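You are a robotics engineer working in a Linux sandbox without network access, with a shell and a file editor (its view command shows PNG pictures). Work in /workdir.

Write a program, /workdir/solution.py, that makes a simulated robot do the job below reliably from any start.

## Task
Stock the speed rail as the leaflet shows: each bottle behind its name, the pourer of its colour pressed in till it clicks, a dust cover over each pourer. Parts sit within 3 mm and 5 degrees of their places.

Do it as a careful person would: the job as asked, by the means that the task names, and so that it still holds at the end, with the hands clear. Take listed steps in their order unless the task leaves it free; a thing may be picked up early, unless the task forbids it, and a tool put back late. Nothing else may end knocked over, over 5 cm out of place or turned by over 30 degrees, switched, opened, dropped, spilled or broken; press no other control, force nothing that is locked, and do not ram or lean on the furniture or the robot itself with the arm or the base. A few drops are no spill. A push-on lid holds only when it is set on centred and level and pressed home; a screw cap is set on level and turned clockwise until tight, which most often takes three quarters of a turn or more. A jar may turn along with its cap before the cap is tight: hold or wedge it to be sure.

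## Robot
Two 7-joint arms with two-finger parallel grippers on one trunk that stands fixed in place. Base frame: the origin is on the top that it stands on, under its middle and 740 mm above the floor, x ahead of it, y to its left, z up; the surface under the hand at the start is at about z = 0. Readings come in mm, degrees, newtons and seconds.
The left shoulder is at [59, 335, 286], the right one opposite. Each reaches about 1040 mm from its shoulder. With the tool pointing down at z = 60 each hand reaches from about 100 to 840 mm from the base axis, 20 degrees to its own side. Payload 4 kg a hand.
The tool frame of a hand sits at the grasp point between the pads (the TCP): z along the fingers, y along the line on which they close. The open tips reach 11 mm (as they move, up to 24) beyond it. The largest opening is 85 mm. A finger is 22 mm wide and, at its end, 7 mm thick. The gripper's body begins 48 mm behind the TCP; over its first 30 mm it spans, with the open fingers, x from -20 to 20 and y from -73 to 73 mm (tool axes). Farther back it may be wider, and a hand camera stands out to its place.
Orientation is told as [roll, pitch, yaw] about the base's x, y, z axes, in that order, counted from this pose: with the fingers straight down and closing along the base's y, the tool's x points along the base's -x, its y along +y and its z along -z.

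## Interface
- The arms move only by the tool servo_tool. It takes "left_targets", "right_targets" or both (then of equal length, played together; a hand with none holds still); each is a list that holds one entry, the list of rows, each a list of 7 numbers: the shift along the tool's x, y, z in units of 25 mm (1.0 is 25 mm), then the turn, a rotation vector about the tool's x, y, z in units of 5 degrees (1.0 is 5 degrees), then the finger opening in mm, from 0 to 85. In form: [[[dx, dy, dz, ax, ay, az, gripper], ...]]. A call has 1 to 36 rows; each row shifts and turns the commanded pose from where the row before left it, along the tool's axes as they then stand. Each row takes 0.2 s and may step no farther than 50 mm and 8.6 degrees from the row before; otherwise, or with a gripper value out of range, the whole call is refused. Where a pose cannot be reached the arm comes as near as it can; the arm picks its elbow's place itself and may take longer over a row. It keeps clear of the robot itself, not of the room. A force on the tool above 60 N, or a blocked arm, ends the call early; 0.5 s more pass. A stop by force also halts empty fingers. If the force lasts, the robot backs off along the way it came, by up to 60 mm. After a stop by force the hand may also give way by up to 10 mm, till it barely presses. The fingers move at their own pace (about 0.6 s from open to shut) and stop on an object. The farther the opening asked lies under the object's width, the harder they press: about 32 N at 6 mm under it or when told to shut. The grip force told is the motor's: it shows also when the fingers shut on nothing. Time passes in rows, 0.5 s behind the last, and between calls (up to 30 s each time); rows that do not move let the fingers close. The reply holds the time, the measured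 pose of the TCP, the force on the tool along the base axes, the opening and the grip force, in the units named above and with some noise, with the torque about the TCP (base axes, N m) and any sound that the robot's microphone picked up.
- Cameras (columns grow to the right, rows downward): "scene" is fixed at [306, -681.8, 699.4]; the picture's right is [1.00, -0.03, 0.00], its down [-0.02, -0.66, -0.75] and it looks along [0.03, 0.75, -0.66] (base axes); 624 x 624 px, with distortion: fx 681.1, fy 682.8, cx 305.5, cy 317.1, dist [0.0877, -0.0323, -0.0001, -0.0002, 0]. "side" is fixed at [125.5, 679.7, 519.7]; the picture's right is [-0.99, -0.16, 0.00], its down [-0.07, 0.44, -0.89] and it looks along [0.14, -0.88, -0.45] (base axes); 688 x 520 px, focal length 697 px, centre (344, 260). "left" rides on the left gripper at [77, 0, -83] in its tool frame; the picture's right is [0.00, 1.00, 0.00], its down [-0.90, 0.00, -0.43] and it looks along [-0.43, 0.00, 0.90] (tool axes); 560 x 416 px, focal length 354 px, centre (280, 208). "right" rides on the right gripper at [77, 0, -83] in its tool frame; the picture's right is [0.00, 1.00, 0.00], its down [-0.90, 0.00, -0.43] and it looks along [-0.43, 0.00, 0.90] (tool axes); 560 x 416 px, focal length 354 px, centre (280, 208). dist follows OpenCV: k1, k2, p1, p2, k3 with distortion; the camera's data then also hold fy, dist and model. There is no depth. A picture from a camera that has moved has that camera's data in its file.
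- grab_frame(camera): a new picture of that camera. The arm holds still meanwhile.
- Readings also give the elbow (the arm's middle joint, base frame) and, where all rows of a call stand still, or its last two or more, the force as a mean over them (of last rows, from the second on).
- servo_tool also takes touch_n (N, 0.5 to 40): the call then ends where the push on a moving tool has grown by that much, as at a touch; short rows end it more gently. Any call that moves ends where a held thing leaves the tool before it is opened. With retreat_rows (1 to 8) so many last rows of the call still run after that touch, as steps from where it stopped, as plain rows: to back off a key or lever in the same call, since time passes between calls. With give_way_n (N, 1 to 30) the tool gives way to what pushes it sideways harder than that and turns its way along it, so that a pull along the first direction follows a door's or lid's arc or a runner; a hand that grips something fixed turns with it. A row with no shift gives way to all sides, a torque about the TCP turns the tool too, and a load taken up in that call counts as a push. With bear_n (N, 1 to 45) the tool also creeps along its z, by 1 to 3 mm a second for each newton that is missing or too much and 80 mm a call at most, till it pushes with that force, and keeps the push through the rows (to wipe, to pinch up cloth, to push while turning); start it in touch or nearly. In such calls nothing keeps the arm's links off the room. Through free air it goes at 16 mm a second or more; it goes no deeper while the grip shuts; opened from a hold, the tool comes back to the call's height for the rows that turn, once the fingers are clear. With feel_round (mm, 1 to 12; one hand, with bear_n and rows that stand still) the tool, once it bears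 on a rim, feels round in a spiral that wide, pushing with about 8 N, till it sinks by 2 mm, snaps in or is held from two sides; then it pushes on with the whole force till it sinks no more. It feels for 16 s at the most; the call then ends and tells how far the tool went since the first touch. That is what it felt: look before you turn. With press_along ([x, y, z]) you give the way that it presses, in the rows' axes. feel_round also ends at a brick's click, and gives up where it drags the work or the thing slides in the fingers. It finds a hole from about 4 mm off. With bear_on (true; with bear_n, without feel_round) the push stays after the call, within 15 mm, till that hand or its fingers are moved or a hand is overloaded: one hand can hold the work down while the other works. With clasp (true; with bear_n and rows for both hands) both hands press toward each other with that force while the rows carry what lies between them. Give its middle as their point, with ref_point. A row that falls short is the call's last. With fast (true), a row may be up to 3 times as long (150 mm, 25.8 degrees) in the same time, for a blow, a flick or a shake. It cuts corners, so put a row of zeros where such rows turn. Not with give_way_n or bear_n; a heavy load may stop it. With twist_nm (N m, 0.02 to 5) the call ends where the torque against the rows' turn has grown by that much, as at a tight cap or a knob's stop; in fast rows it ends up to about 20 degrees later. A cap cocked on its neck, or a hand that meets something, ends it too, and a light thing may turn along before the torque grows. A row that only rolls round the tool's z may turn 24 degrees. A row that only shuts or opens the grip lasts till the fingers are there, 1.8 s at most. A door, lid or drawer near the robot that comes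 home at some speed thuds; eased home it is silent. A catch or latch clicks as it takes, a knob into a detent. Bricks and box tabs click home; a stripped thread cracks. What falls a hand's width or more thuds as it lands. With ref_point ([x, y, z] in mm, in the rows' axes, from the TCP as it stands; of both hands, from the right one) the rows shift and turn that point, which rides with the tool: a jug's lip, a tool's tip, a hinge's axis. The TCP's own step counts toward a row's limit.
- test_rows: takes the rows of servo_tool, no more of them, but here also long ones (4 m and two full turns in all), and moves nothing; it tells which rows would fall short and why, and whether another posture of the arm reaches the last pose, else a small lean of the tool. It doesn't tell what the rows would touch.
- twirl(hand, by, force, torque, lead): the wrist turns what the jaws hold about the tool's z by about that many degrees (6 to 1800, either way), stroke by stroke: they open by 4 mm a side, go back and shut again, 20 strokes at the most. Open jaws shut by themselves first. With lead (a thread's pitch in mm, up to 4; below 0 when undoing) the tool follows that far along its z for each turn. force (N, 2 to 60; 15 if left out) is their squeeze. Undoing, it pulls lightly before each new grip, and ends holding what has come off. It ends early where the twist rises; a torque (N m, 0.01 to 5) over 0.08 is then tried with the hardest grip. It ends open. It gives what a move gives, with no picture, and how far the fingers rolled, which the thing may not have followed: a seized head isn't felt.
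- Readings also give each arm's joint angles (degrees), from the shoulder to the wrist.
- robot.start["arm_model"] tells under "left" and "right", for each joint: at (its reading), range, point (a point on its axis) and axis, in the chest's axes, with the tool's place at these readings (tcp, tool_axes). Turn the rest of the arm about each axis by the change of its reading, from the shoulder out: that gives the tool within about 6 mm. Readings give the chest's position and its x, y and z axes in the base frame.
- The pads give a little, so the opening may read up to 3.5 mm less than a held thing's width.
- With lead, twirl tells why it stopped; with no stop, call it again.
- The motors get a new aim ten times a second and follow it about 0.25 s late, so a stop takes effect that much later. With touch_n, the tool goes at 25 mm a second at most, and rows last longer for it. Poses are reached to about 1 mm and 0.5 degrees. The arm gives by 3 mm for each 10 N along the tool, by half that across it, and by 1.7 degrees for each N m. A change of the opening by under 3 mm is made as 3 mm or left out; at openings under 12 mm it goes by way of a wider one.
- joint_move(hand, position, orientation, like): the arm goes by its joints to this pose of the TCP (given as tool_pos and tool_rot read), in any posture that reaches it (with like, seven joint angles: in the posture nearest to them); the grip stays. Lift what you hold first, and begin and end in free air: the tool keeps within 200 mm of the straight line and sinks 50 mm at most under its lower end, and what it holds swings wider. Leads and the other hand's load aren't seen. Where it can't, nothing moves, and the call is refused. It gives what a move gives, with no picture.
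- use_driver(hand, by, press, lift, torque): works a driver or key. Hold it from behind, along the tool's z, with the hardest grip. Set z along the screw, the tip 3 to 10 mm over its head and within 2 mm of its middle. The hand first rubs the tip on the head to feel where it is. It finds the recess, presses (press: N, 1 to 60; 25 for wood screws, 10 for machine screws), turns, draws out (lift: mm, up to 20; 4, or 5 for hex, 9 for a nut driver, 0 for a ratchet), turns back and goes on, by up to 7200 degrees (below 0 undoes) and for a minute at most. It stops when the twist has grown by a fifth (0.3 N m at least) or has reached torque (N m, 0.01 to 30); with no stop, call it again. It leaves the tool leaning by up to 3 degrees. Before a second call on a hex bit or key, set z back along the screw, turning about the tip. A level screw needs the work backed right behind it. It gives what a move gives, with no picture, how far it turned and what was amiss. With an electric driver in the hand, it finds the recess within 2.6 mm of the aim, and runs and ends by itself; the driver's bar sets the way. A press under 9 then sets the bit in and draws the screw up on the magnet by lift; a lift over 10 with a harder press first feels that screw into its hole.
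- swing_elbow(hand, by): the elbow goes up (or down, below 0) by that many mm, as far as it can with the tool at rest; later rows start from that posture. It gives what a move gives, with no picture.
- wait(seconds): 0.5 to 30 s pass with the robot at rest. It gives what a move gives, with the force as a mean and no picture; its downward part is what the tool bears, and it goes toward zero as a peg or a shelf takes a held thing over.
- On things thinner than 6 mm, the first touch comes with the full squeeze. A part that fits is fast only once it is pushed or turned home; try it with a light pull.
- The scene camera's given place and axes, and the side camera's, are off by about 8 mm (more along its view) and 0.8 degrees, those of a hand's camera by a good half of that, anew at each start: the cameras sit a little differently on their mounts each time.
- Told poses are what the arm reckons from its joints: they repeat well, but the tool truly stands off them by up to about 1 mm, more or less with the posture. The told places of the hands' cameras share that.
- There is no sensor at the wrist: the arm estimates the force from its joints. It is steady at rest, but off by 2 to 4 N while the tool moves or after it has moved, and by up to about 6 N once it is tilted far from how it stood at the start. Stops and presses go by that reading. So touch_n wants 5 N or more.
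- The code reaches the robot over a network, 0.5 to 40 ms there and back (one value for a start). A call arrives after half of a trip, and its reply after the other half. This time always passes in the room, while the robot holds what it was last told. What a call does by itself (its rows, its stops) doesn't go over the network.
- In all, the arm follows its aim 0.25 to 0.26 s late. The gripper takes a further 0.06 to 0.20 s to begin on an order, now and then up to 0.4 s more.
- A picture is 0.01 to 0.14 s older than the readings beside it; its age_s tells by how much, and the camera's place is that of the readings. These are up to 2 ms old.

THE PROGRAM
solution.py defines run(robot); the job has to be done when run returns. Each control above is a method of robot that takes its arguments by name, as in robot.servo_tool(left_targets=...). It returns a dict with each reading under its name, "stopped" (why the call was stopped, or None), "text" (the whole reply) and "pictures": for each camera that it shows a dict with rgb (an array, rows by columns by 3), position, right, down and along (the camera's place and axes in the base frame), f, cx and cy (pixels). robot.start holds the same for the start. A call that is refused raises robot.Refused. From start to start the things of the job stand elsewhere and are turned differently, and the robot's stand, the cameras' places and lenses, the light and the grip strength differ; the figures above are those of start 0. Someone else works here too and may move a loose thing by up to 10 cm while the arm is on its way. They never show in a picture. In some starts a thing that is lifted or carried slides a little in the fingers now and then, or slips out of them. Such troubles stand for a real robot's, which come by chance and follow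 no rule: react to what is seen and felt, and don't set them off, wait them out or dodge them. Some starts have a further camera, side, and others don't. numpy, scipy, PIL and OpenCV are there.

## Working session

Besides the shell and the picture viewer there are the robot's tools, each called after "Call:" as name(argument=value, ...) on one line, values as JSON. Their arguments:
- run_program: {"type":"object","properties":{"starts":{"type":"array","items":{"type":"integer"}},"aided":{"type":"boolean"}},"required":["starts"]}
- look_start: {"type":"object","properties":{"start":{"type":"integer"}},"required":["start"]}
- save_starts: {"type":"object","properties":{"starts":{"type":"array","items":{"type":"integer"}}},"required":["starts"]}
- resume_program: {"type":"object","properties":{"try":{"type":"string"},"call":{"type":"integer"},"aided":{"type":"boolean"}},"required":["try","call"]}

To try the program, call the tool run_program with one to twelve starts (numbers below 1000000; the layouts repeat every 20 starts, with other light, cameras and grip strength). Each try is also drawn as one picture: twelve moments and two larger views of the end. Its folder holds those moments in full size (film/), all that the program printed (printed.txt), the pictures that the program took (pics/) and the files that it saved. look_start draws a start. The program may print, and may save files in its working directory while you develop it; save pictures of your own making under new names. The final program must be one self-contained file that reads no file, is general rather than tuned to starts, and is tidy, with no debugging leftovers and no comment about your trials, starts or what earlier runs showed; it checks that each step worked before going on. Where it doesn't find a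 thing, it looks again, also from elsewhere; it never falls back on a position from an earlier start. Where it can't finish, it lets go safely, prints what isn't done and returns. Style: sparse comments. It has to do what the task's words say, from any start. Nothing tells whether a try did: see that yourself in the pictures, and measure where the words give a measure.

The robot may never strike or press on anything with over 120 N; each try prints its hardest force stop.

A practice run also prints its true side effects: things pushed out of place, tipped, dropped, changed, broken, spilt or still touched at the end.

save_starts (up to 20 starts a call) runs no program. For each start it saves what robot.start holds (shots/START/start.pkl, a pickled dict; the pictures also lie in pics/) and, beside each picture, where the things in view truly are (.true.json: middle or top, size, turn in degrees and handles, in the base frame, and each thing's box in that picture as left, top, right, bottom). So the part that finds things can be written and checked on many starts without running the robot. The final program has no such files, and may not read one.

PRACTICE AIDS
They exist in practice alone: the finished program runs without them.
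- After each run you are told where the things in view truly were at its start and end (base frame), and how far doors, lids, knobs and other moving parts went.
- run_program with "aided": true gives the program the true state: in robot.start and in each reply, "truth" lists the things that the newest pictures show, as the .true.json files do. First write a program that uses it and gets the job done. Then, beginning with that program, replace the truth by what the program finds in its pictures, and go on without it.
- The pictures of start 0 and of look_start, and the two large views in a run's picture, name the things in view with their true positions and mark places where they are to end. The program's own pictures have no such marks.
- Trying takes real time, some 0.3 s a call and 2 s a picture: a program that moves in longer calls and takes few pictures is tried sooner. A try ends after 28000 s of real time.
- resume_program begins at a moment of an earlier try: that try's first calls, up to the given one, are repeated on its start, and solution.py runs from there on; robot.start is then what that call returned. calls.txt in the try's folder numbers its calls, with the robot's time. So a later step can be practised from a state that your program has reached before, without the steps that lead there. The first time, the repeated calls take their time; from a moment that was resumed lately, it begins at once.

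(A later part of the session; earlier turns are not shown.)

View /workdir/tmp/m_scene_0.png

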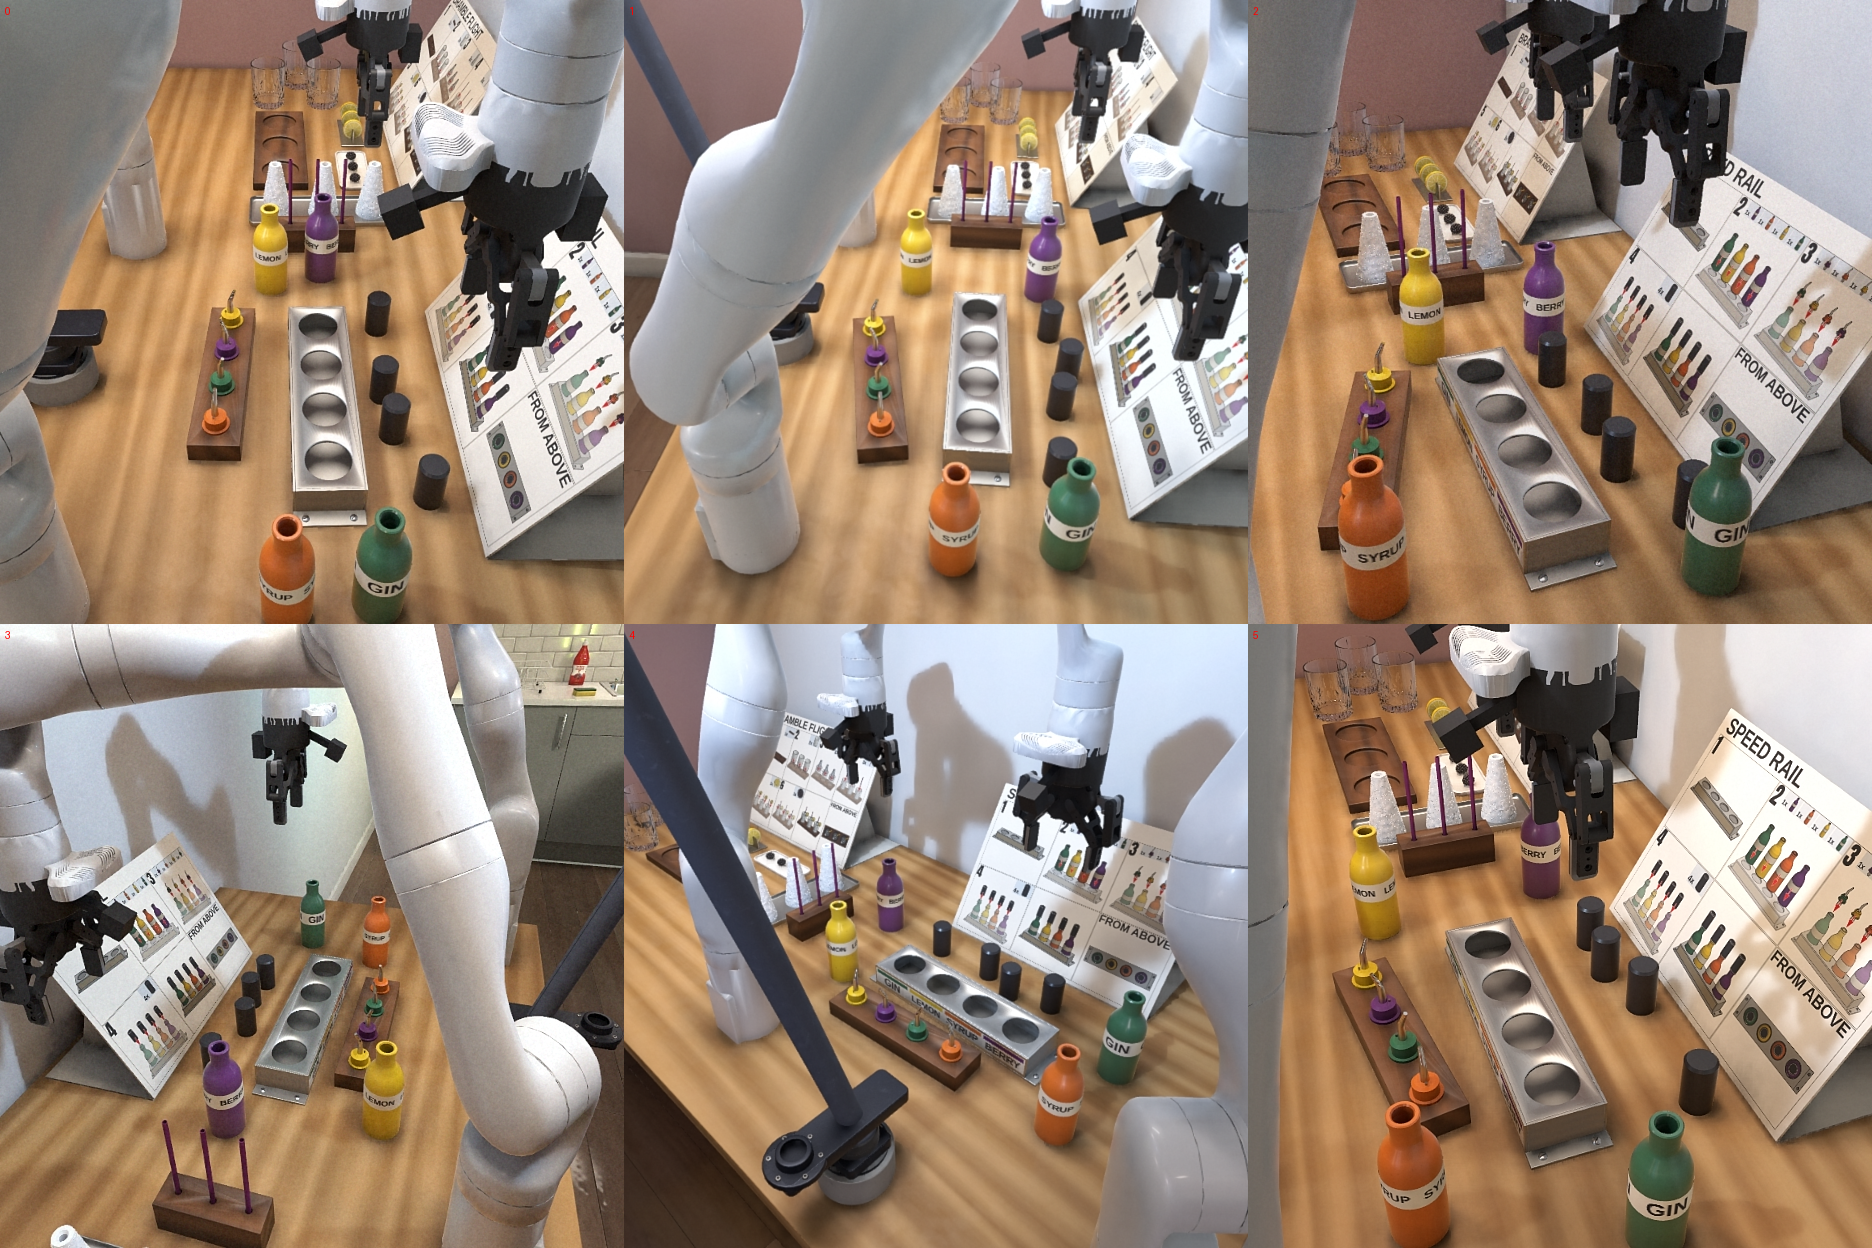

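View /workdir/tmp/m_scene_6.png

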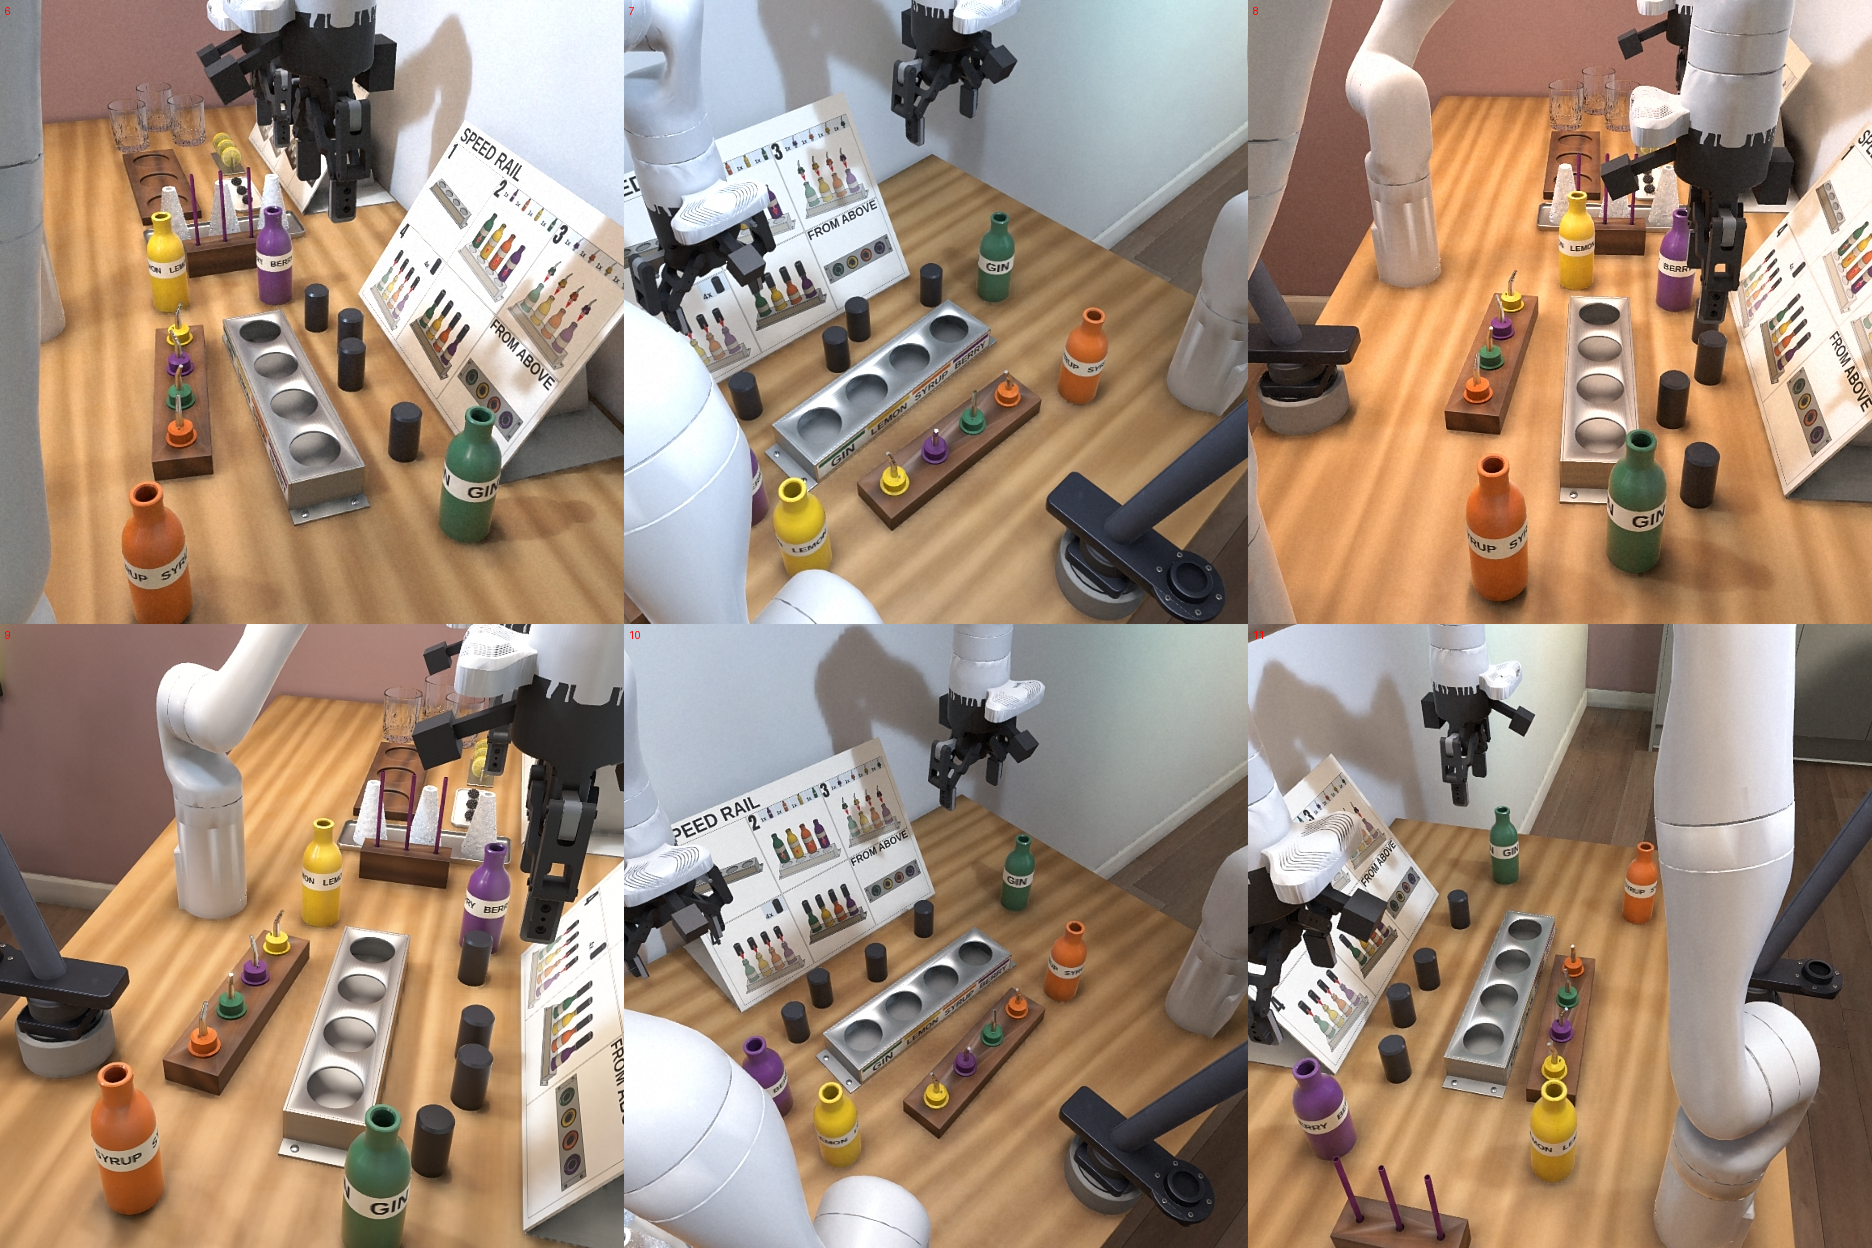

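View /workdir/tmp/m_scene_12.png

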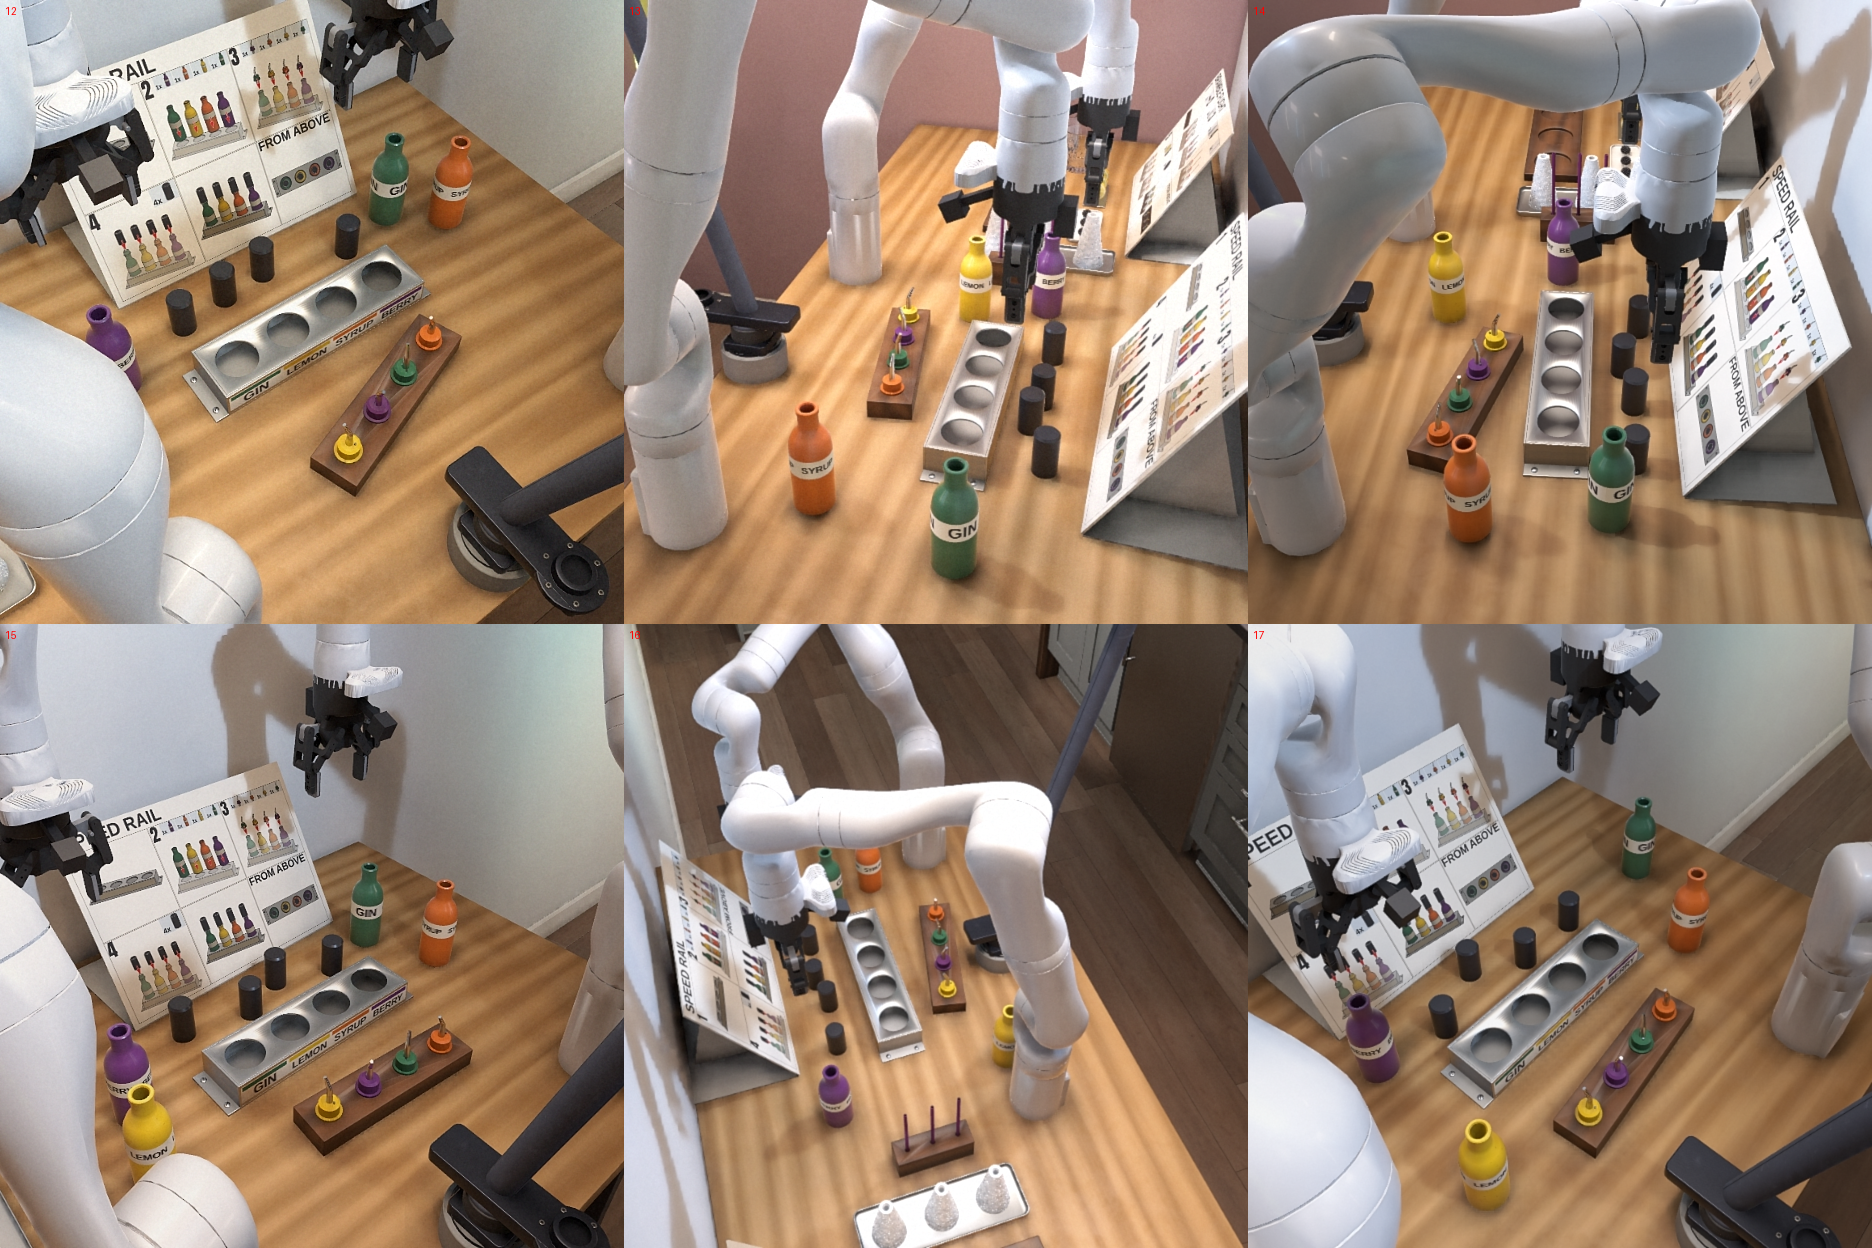

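```bash
cd /workdir; cat > solution.py <<'E'
import numpy as np, pickle
from scipy.spatial.transform import Rotation as Rot
R0=np.diag([-1.,1.,-1.])
def ori(r=0,p=0,y=0): return Rot.from_euler('xyz',[r,p,y],degrees=True).as_matrix()@R0
class Bot:
    def __init__(s,robot):
        s.r=robot; s.last=robot.start; s.n=0
        s.grip={h:85 for h in('left','right')}
    def pose(s,h): return np.array(s.last[h+'_tool_pos']),ori(*s.last[h+'_tool_rot'])
    def move(s,h,p,R=None,grip=None,step=40,**kw):
        p0,Ra=s.pose(h); R=Ra if R is None else R; p=np.array(p,float)
        if grip is not None: s.grip[h]=grip
        rv=Rot.from_matrix(Ra.T@R).as_rotvec()
        n=int(max(1,np.ceil(np.linalg.norm(p-p0)/step),np.ceil(np.degrees(np.linalg.norm(rv))/8)))
        rows=[];Rc=Ra
        for i in range(n):
            rows.append([*(Rc.T@(p-p0)/n/25),*(np.degrees(rv)/n/5),s.grip[h]]); Rc=Rc@Rot.from_rotvec(rv/n).as_matrix()
        rows=[[float(v) for v in r] for r in rows]
        s.last=s.r.servo_tool(**{h+'_targets':[rows]},**kw)
        print(h,'->',p.round(1),s.last[h+'_tool_pos'],s.last[h+'_tool_rot'],s.last['stopped'],list(s.last.get('pictures',{})))
        return s.last
    def pic(s,c,name):
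        r=s.r.grab_frame(camera=c); pickle.dump(r,open(f'{name}.pkl','wb')); return r
def run(robot):
    b=Bot(robot)
    print([k for k in dir(robot) if not k.startswith('_')])
    print(robot.start.get('truth'))
    r=b.move('right',[470,-400,345],ori()); print(r['text']); print(r.keys())
    b.move('left',[380,60,300],ori(0,-35,0)); r=b.pic('left','a0'); print(r['text'],r.keys())
    b.move('left',[400,-30,260],ori(0,-35,0)); b.pic('left','a1')
    b.move('left',[490,-170,200],ori(0,-35,0)); b.pic('left','a2')
    b.move('left',[490,-170,130],ori(0,-35,0)); b.pic('left','a3')
    b.move('left',[480,-40,130],ori(0,-35,0)); b.pic('left','a4')
    b.move('left',[520,-170,240],ori(0,-35,0)); b.pic('left','a5')
    b.move('left',[520,-40,240],ori(0,-35,0)); b.pic('left','a6')
    b.move('left',[300,-20,330],ori(0,0,0)); b.pic('left','a7')
    b.move('left',[250,-20,200],ori(0,0,0)); b.pic('left','a8')
    b.move('left',[230,-20,130],ori(0,0,0)); b.pic('left','a9')
    b.move('left',[230,-20,300],ori(0,0,0))
E
```

```text
(no output)
```

Call:
run_program(starts=[0], aided=true)

```text
start 0: the program ran to its end; ended at 17 s after 22 calls; force stops 0; side effects: none; picture: runs/002_start0/film.png
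truly, at the start (base frame, mm): green house bottle middle [403.0, -329.0, 75.0], turned -120.0 degrees; dust cover middle [453.0, 99.0, 32.0], turned -67.0 degrees; yellow house bottle middle [291.0, 208.0, 75.0], turned -131.0 degrees; dust cover middle [445.0, -39.0, 32.0], turned -82.0 degrees; orange house bottle middle [309.0, -335.0, 75.0], turned 83.0 degrees; dust cover middle [450.0, -109.0, 32.0], turned -112.0 degrees; purple house bottle middle [374.0, 238.0, 75.0], turned -179.0 degrees; dust cover middle [480.0, -205.0, 32.0], turned -108.0 degrees; green pourer middle [226.0, -46.0, 49.0], turned -53.0 degrees; yellow pourer middle [233.0, 86.0, 49.0], turned 12.0 degrees; orange pourer middle [222.0, -112.0, 49.0], turned 77.0 degrees; purple pourer middle [229.0, 20.0, 49.0], turned 142.0 degrees; purple straw middle [415.0, 325.0, 88.0], turned -90.0 degrees; purple straw middle [370.0, 325.0, 88.0], turned -90.0 degrees; purple straw middle [325.0, 325.0, 88.0], turned -90.0 degrees; straw block middle [370.0, 325.0, 24.0], turned 0.0 degrees
truly, at the end (base frame, mm): green house bottle middle [403.0, -329.0, 75.0], turned -120.0 degrees; dust cover middle [453.0, 99.0, 32.0], turned -67.0 degrees; yellow house bottle middle [291.0, 208.0, 75.0], turned -131.0 degrees; dust cover middle [445.0, -39.0, 32.0], turned -82.0 degrees; orange house bottle middle [309.0, -335.0, 75.0], turned 83.0 degrees; dust cover middle [450.0, -109.0, 32.0], turned -112.0 degrees; purple house bottle middle [374.0, 238.0, 75.0], turned -179.0 degrees; dust cover middle [480.0, -205.0, 32.0], turned -108.0 degrees; green pourer middle [226.0, -46.0, 49.0], turned -53.0 degrees; yellow pourer middle [233.0, 86.0, 49.0], turned 12.0 degrees; orange pourer middle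 [222.0, -112.0, 49.0], turned 77.0 degrees; purple pourer middle [229.0, 20.0, 49.0], turned 142.0 degrees; pourer block middle [228.0, -13.0, 15.0], turned -93.0 degrees; purple straw middle [325.0, 325.0, 88.0], turned -90.0 degrees; purple straw middle [370.0, 325.0, 88.0], turned -90.0 degrees; leaflet middle [628.0, -77.0, 133.0], turned -91.0 degrees
re': [370.0, 325.0, 88.0], 'size': [6.0, 6.0, 160.0], 'yaw': -90.0, 'tilt': 0, 'foot_top_z': [8.0, 168.0]}, {'name': 'purple straw', 'centre': [325.0, 325.0, 88.0], 'size': [6.0, 6.0, 160.0], 'yaw': -90.0, 'tilt': 0, 'foot_top_z': [8.0, 168.0]}, {'name': 'straw block', 'centre': [370.0, 325.0, 24.0], 'size': [135.0, 45.0, 48.0], 'yaw': 0.0, 'tilt': 0, 'foot_top_z': [0.0, 48.0]}]
right -> [ 470. -400.  345.] [470.0, -400.1, 344.9] [0.3, -0.1, -0.1] None []
t: 1.4
left_tool_pos: [425.7, 173.7, 301.0]
left_tool_rot: [0.0, 0.0, 0.0]
left_wrist_force: [0.1, -0.1, 0.0]
left_torque: [0.01, 0.01, 0.0]
left_width: 85.1
left_finger_force: 0.1
left_joint angles: [-5.5, 16.7, -37.6, 91.7, 10.5, 75.2, 146.3]
left_elbow: [176.0, 347.9, 690.0]
right_tool_pos: [470.0, -400.1, 344.9]
right_tool_rot: [0.3, -0.1, -0.1]
right_wrist_force: [0.7, 0.4, 1.4]
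right_torque: [-0.28, -0.04, 0.09]
right_width: 85.1
right_finger_force: 0.0
right_joint angles: [-55.3, 32.6, -78.8, 81.4, 31.7, 91.1, 159.2]
right_elbow: [177.0, -518.1, 643.9]
right joints allow a turn about the tool's z of: [360.0, -40.0]
chest position: [-0.0, 0.1, 285.7]
chest axes: [[1.0, 0.0, 0.0], [0.0, 1.0, 0.0], [0.0, 0.0, 1.0]]
dict_keys(['stopped', 'text', 't', 'left_tool_pos', 'left_tool_rot', 'left_wrist_force', 'left_torque', 'left_width', 'left_finger_force', 'left_joint angles', 'left_elbow', 'right_tool_pos', 'right_tool_rot', 'right_wrist_force', 'right_torque', 'right_width', 'right_finger_force', 'right_joint angles', 'right_elbow', "right joints allow a turn about the tool's z of", 'chest position', 'chest axes', 'truth', 'pictures'])
left -> [380.  60. 300.] [380.4, 59.8, 300.7] [0.1, -35.2, 0.1] None []
taken dict_keys(['stopped', 'text', 'taken', 'truth', 'pictures'])
left -> [400. -30. 260.] [399.7, -30.0, 258.8] [0.0, -34.8, -0.1] None []
left -> [ 490. -170.  200.] [490.0, -169.9, 200.2] [0.1, -34.7, -0.1] None []
left -> [ 490. -170.  130.] [490.0, -170.3, 130.4] [-0.2, -35.5, 0.0] None []
left -> [480. -40. 130.] [479.5, -39.7, 130.4] [-0.1, -35.1, 0.0] None []
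left -> [ 520. -170.  240.] [520.3, -169.9, 239.0] [0.2, -34.6, 0.0] None []
left -> [520. -40. 240.] [520.1, -39.6, 240.3] [-0.1, -35.1, -0.1] None []
left -> [300. -20. 330.] [299.7, -21.4, 330.1] [-0.2, -0.4, -0.1] None []
left -> [250. -20. 200.] [249.5, -20.4, 200.1] [0.1, 0.1, 0.3] None []
left -> [230. -20. 130.] [229.6, -19.7, 129.8] [0.3, 0.3, -0.1] None []
left -> [230. -20. 300.] [230.0, -19.2, 300.0] [-0.1, 0.1, -0.1] None []
```

```bash
cd /workdir; ls runs/002_start0 runs/002_start0/*/; cat runs/002_start0/calls.txt | head -8; head -c 600 runs/002_start0/printed.txt; cat > tmp/mk.py <<'E'
import sys,pickle,numpy as np
from PIL import Image
def mont(ims,cols,out,scale=1):
    ims=[Image.fromarray(i) if isinstance(i,np.ndarray) else i for i in ims]
    if scale!=1: ims=[i.resize((int(i.width*scale),int(i.height*scale)),Image.BICUBIC) for i in ims]
    W=max(i.width for i in ims);H=max(i.height for i in ims)
    m=Image.new('RGB',(W*cols,H*((len(ims)+cols-1)//cols)))
    for i,im in enumerate(ims): m.paste(im,((i%cols)*W,(i//cols)*H))
    m.save(out)
E
cd tmp; python3 -c "
from mk import *
L=lambda n:pickle.load(open(f'../runs/002_start0/{n}.pkl','rb'))['pictures']['left']['rgb']
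mont([L(f'a{i}')[::-1,::-1].copy() for i in range(1,7)],3,'o.png',1.1)
mont([L(f'a{i}') for i in range(7,10)],3,'o2.png',1.1)
"
```

```text
runs/002_start0:
a0.pkl
a1.pkl
a2.pkl
a3.pkl
a4.pkl
a5.pkl
a6.pkl
a7.pkl
a8.pkl
a9.pkl
calls.txt
film
film.png
pics
printed.txt
solution.py

runs/002_start0/film/:
00_0s.png
01_0s.png
02_6s.png
03_6s.png
04_6s.png
05_11s.png
06_11s.png
07_17s.png
08_17s.png
09_17s.png
10_17s.png
11_17s.png

runs/002_start0/pics/:
000_left.json
000_left.png
000_right.json
000_right.png
000_scene.json
000_scene.png
000_side.json
000_side.png
003_left.json
003_left.png
005_left.json
005_left.png
008_left.json
008_left.png
010_left.json
010_left.png
012_left.json
012_left.png
014_left.json
014_left.png
017_left.json
017_left.png
019_left.json
019_left.png
021_left.json
021_left.png
023_left.json
023_left.png
1 1.4 s servo_tool
2 3.1 s servo_tool
3 3.1 s grab_frame
4 4.2 s servo_tool
5 4.2 s grab_frame
6 5.7 s servo_tool
7 5.7 s grab_frame
8 6.6 s servo_tool
['Refused', 'start']
[{'name': 'green house bottle', 'centre': [403.0, -329.0, 75.0], 'size': [54.0, 54.0, 150.0], 'yaw': -120.0, 'tilt': 0, 'foot_top_z': [0.0, 150.0]}, {'name': 'dust cover', 'centre': [453.0, 99.0, 32.0], 'size': [36.0, 36.0, 64.0], 'yaw': -67.0, 'tilt': 0, 'foot_top_z': [0.0, 64.0]}, {'name': 'yellow house bottle', 'centre': [291.0, 208.0, 75.0], 'size': [54.0, 54.0, 150.0], 'yaw': -131.0, 'tilt': 0, 'foot_top_z': [0.0, 150.0]}, {'name': 'dust cover', 'centre': [445.0, -39.0, 32.0], 'size': [36.0, 36.0, 64.0], 'yaw': -82.0, 'tilt': 0, 'foot_top_z': [0.0, 64.0]}, {'name': 'o
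```

View /workdir/tmp/o.png

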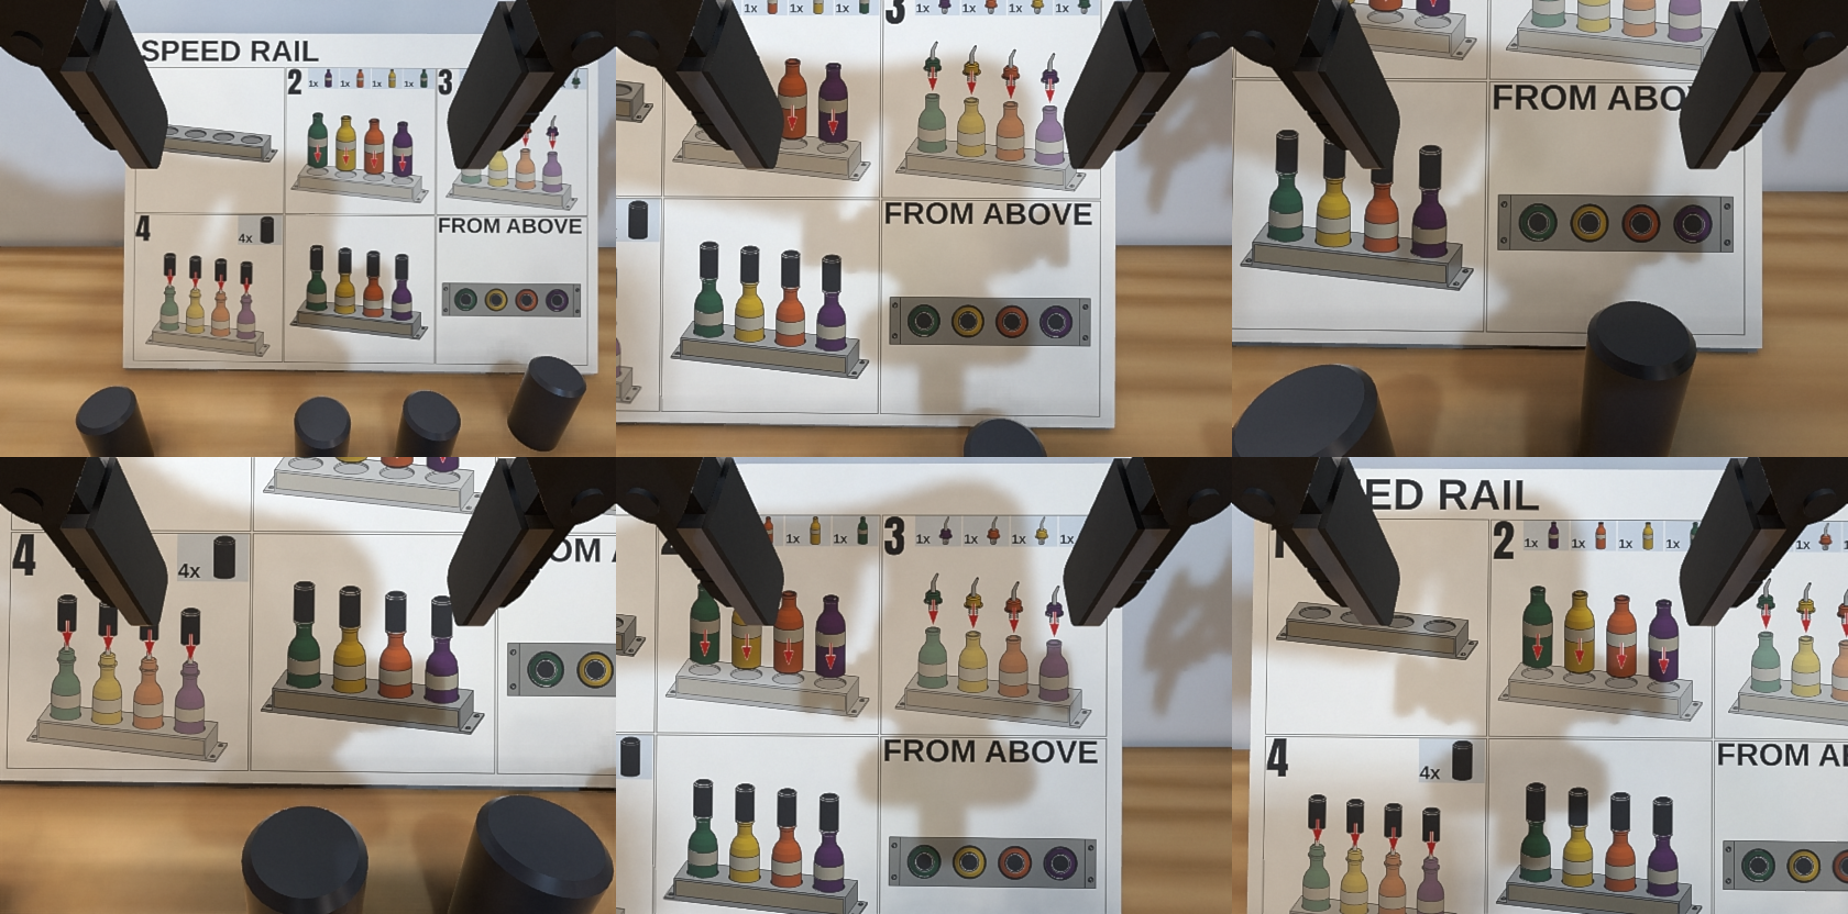

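View /workdir/tmp/o2.png

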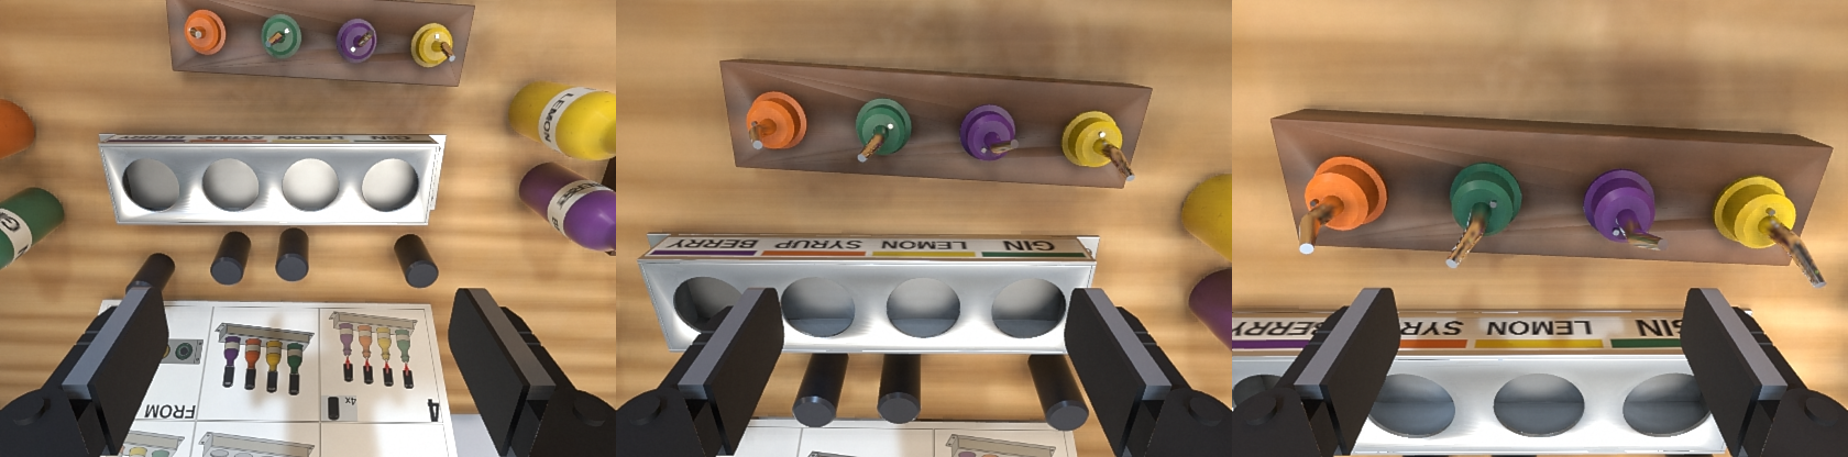

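View /workdir/runs/002_start0/film.png

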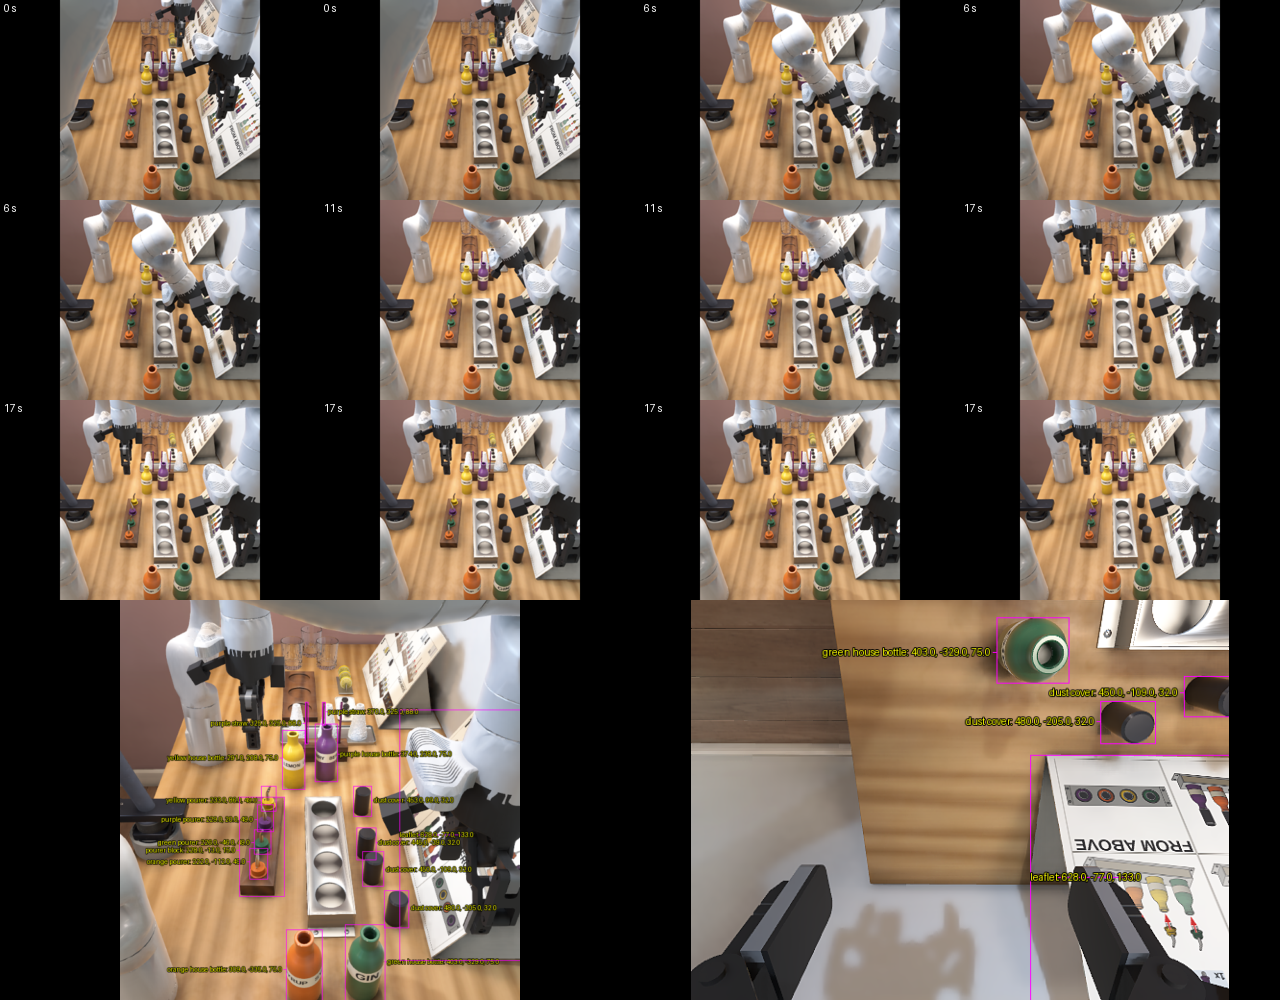

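```bash
cd /workdir/tmp; python3 -c "
from mk import *
L=lambda n:pickle.load(open(f'../runs/002_start0/{n}.pkl','rb'))['pictures']['left']['rgb'][::-1,::-1].copy()
mont([L('a2')[0:180,240:440],L('a5')[50:230,240:440]],2,'o.png',3.5)
"; python3 - <<'E'
import pickle
r=pickle.load(open('/workdir/runs/002_start0/a7.pkl','rb'))
print([t for t in r['truth'] if not any(k in t['name'] for k in('bottle','cover','straw'))])
print(r['taken'])
E
```

```text
[{'name': 'green pourer', 'centre': [226.0, -46.0, 49.0], 'size': [35.0, 35.0, 82.0], 'yaw': -53.0, 'tilt': 0, 'foot_top_z': [8.0, 90.0]}, {'name': 'yellow pourer', 'centre': [233.0, 86.0, 49.0], 'size': [35.0, 35.0, 82.0], 'yaw': 12.0, 'tilt': 0, 'foot_top_z': [8.0, 90.0]}, {'name': 'orange pourer', 'centre': [222.0, -112.0, 49.0], 'size': [35.0, 35.0, 82.0], 'yaw': 77.0, 'tilt': 0, 'foot_top_z': [8.0, 90.0]}, {'name': 'purple pourer', 'centre': [229.0, 20.0, 49.0], 'size': [35.0, 35.0, 82.0], 'yaw': 142.0, 'tilt': 0, 'foot_top_z': [8.0, 90.0]}, {'name': 'pourer block', 'centre': [228.0, -13.0, 15.0], 'size': [264.0, 66.0, 30.0], 'yaw': -93.0, 'tilt': 0, 'foot_top_z': [0.0, 30.0]}, {'name': 'leaflet', 'centre': [628.0, -77.0, 133.0], 'size': [420.0, 193.0, 265.0], 'yaw': -91.0, 'tilt': 0, 'foot_top_z': [0.0, 265.0]}]
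```

View /workdir/tmp/o.png

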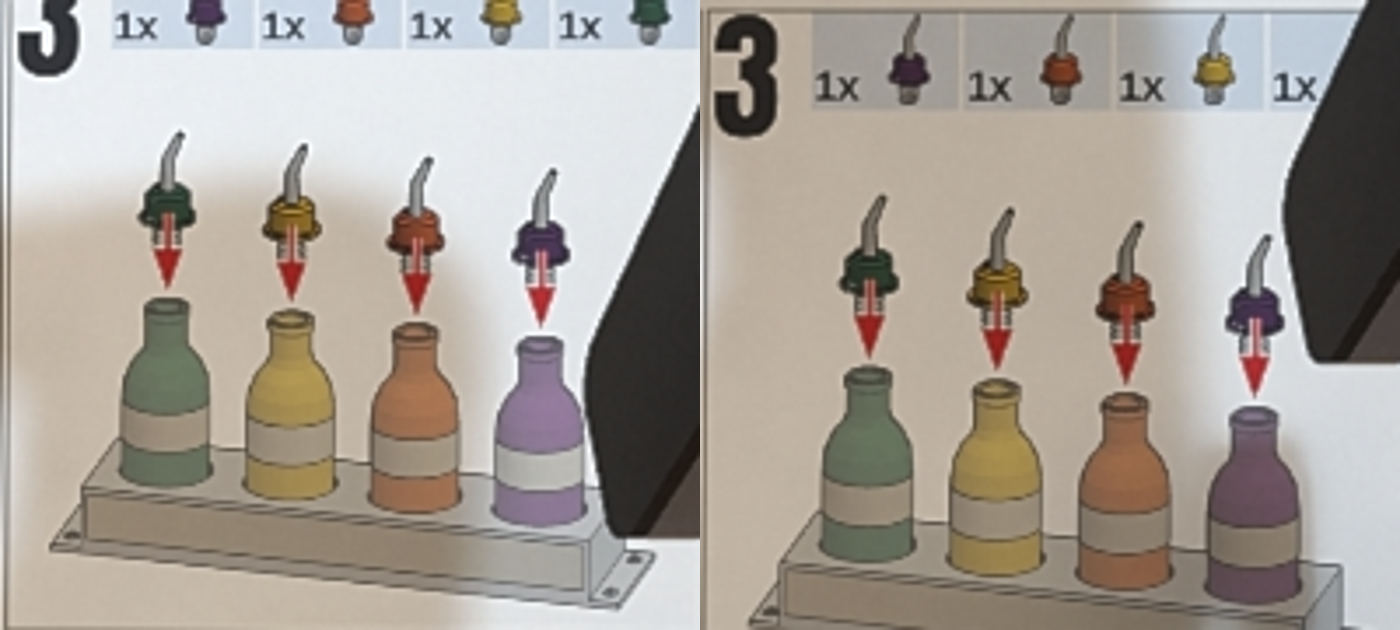

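```bash
cd /workdir; cat > tmp/lib0.py <<'E'
import numpy as np, pickle
from scipy.spatial.transform import Rotation as Rot
R0=np.diag([-1.,1.,-1.])
def ori(r=0,p=0,y=0): return Rot.from_euler('xyz',[r,p,y],degrees=True).as_matrix()@R0
class Bot:
    def __init__(s,robot):
        s.r=robot; s.last=robot.start; s.n=0
        s.grip={h:85 for h in('left','right')}
    def pose(s,h): return np.array(s.last[h+'_tool_pos']),ori(*s.last[h+'_tool_rot'])
    def move(s,h,p,R=None,grip=None,step=40,still=1,**kw):
        p0,Ra=s.pose(h); R=Ra if R is None else R; p=np.array(p,float)
        if grip is not None: s.grip[h]=grip
        rv=Rot.from_matrix(Ra.T@R).as_rotvec()
        n=int(max(1,np.ceil(np.linalg.norm(p-p0)/step),np.ceil(np.degrees(np.linalg.norm(rv))/8)))
        rows=[];Rc=Ra
        for i in range(n):
            rows.append([*(Rc.T@(p-p0)/n/25),*(np.degrees(rv)/n/5),s.grip[h]]); Rc=Rc@Rot.from_rotvec(rv/n).as_matrix()
        rows+=[[0]*6+[s.grip[h]]]*still
        rows=[[float(v) for v in r] for r in rows]
        s.last=l=s.r.servo_tool(**{h+'_targets':[rows]},**kw)
        s.say(h,p.round(1))
        return s.last
    def say(s,h,tag=''):
        l=s.last
        print(l['t'],h,'->',tag,l[h+'_tool_pos'],l[h+'_tool_rot'],'F',l[h+'_wrist_force'],'w',l[h+'_width'],l[h+'_finger_force'],l['stopped'],{k:v for k,v in l.items() if not k.startswith(('left_','right_','chest')) and k not in('t','text','stopped','truth','pictures')})
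    def hand(s,h,g,n=1):
        s.grip[h]=g; s.last=s.r.servo_tool(**{h+'_targets':[[[0]*6+[g]]*n]}); s.say(h,f'grip{g}')
    def pic(s,c,name):
        r=s.r.grab_frame(camera=c); r['state']={k:v for k,v in s.last.items() if k not in('pictures','truth')}; pickle.dump(r,open(f'{name}.pkl','wb')); return r
E
cat > tmp/exp.py <<'E'
def run(robot):
    b=Bot(robot)
    b.move('right',[400,-450,345],ori())
    for k,(p,y) in enumerate([([340,-20,330],0),([380,60,260],45),([350,0,240],90),([350,0,300],135),([330,-30,280],180),([330,20,200],180),([340,-20,200],90),([340,-20,160],0)]):
        b.move('left',p,ori(0,0,y)); b.pic('left',f'c{k}')
    for i in range(3): b.move('left',[340,-20,160],ori(0,0,0))
    b.hand('left',85,2)
    b.move('left',[340.5,-20,160],ori(0,0,0))
    b.move('left',[341,-20,160],ori(0,0,0))
    b.move('left',[341,-20,160.5],ori(0,0,0.5))
    b.move('left',[226,-46,160],ori(0,0,0),grip=45); b.pic('left','p0')
    b.move('left',[226,-46,100]); b.pic('left','p1')
    b.move('left',[226,-46,56],step=15); b.pic('left','p2')
    b.hand('left',15,2); b.pic('left','p3')
    b.move('left',[226,-46,100],step=10); b.pic('left','p4')
    b.move('left',[330,-46,200]); b.pic('left','p5')
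    b.move('right',[330,-300,330],ori(0,0,90-0))
    b.move('right',[330,-170,250],ori(0,-60,90)); b.pic('right','s0')
    b.move('right',[330,-110,245],ori(0,-62,90)); b.pic('right','s1');b.pic('scene','s2')
E
cat tmp/lib0.py tmp/exp.py > solution.py
```

```text
(no output)
```

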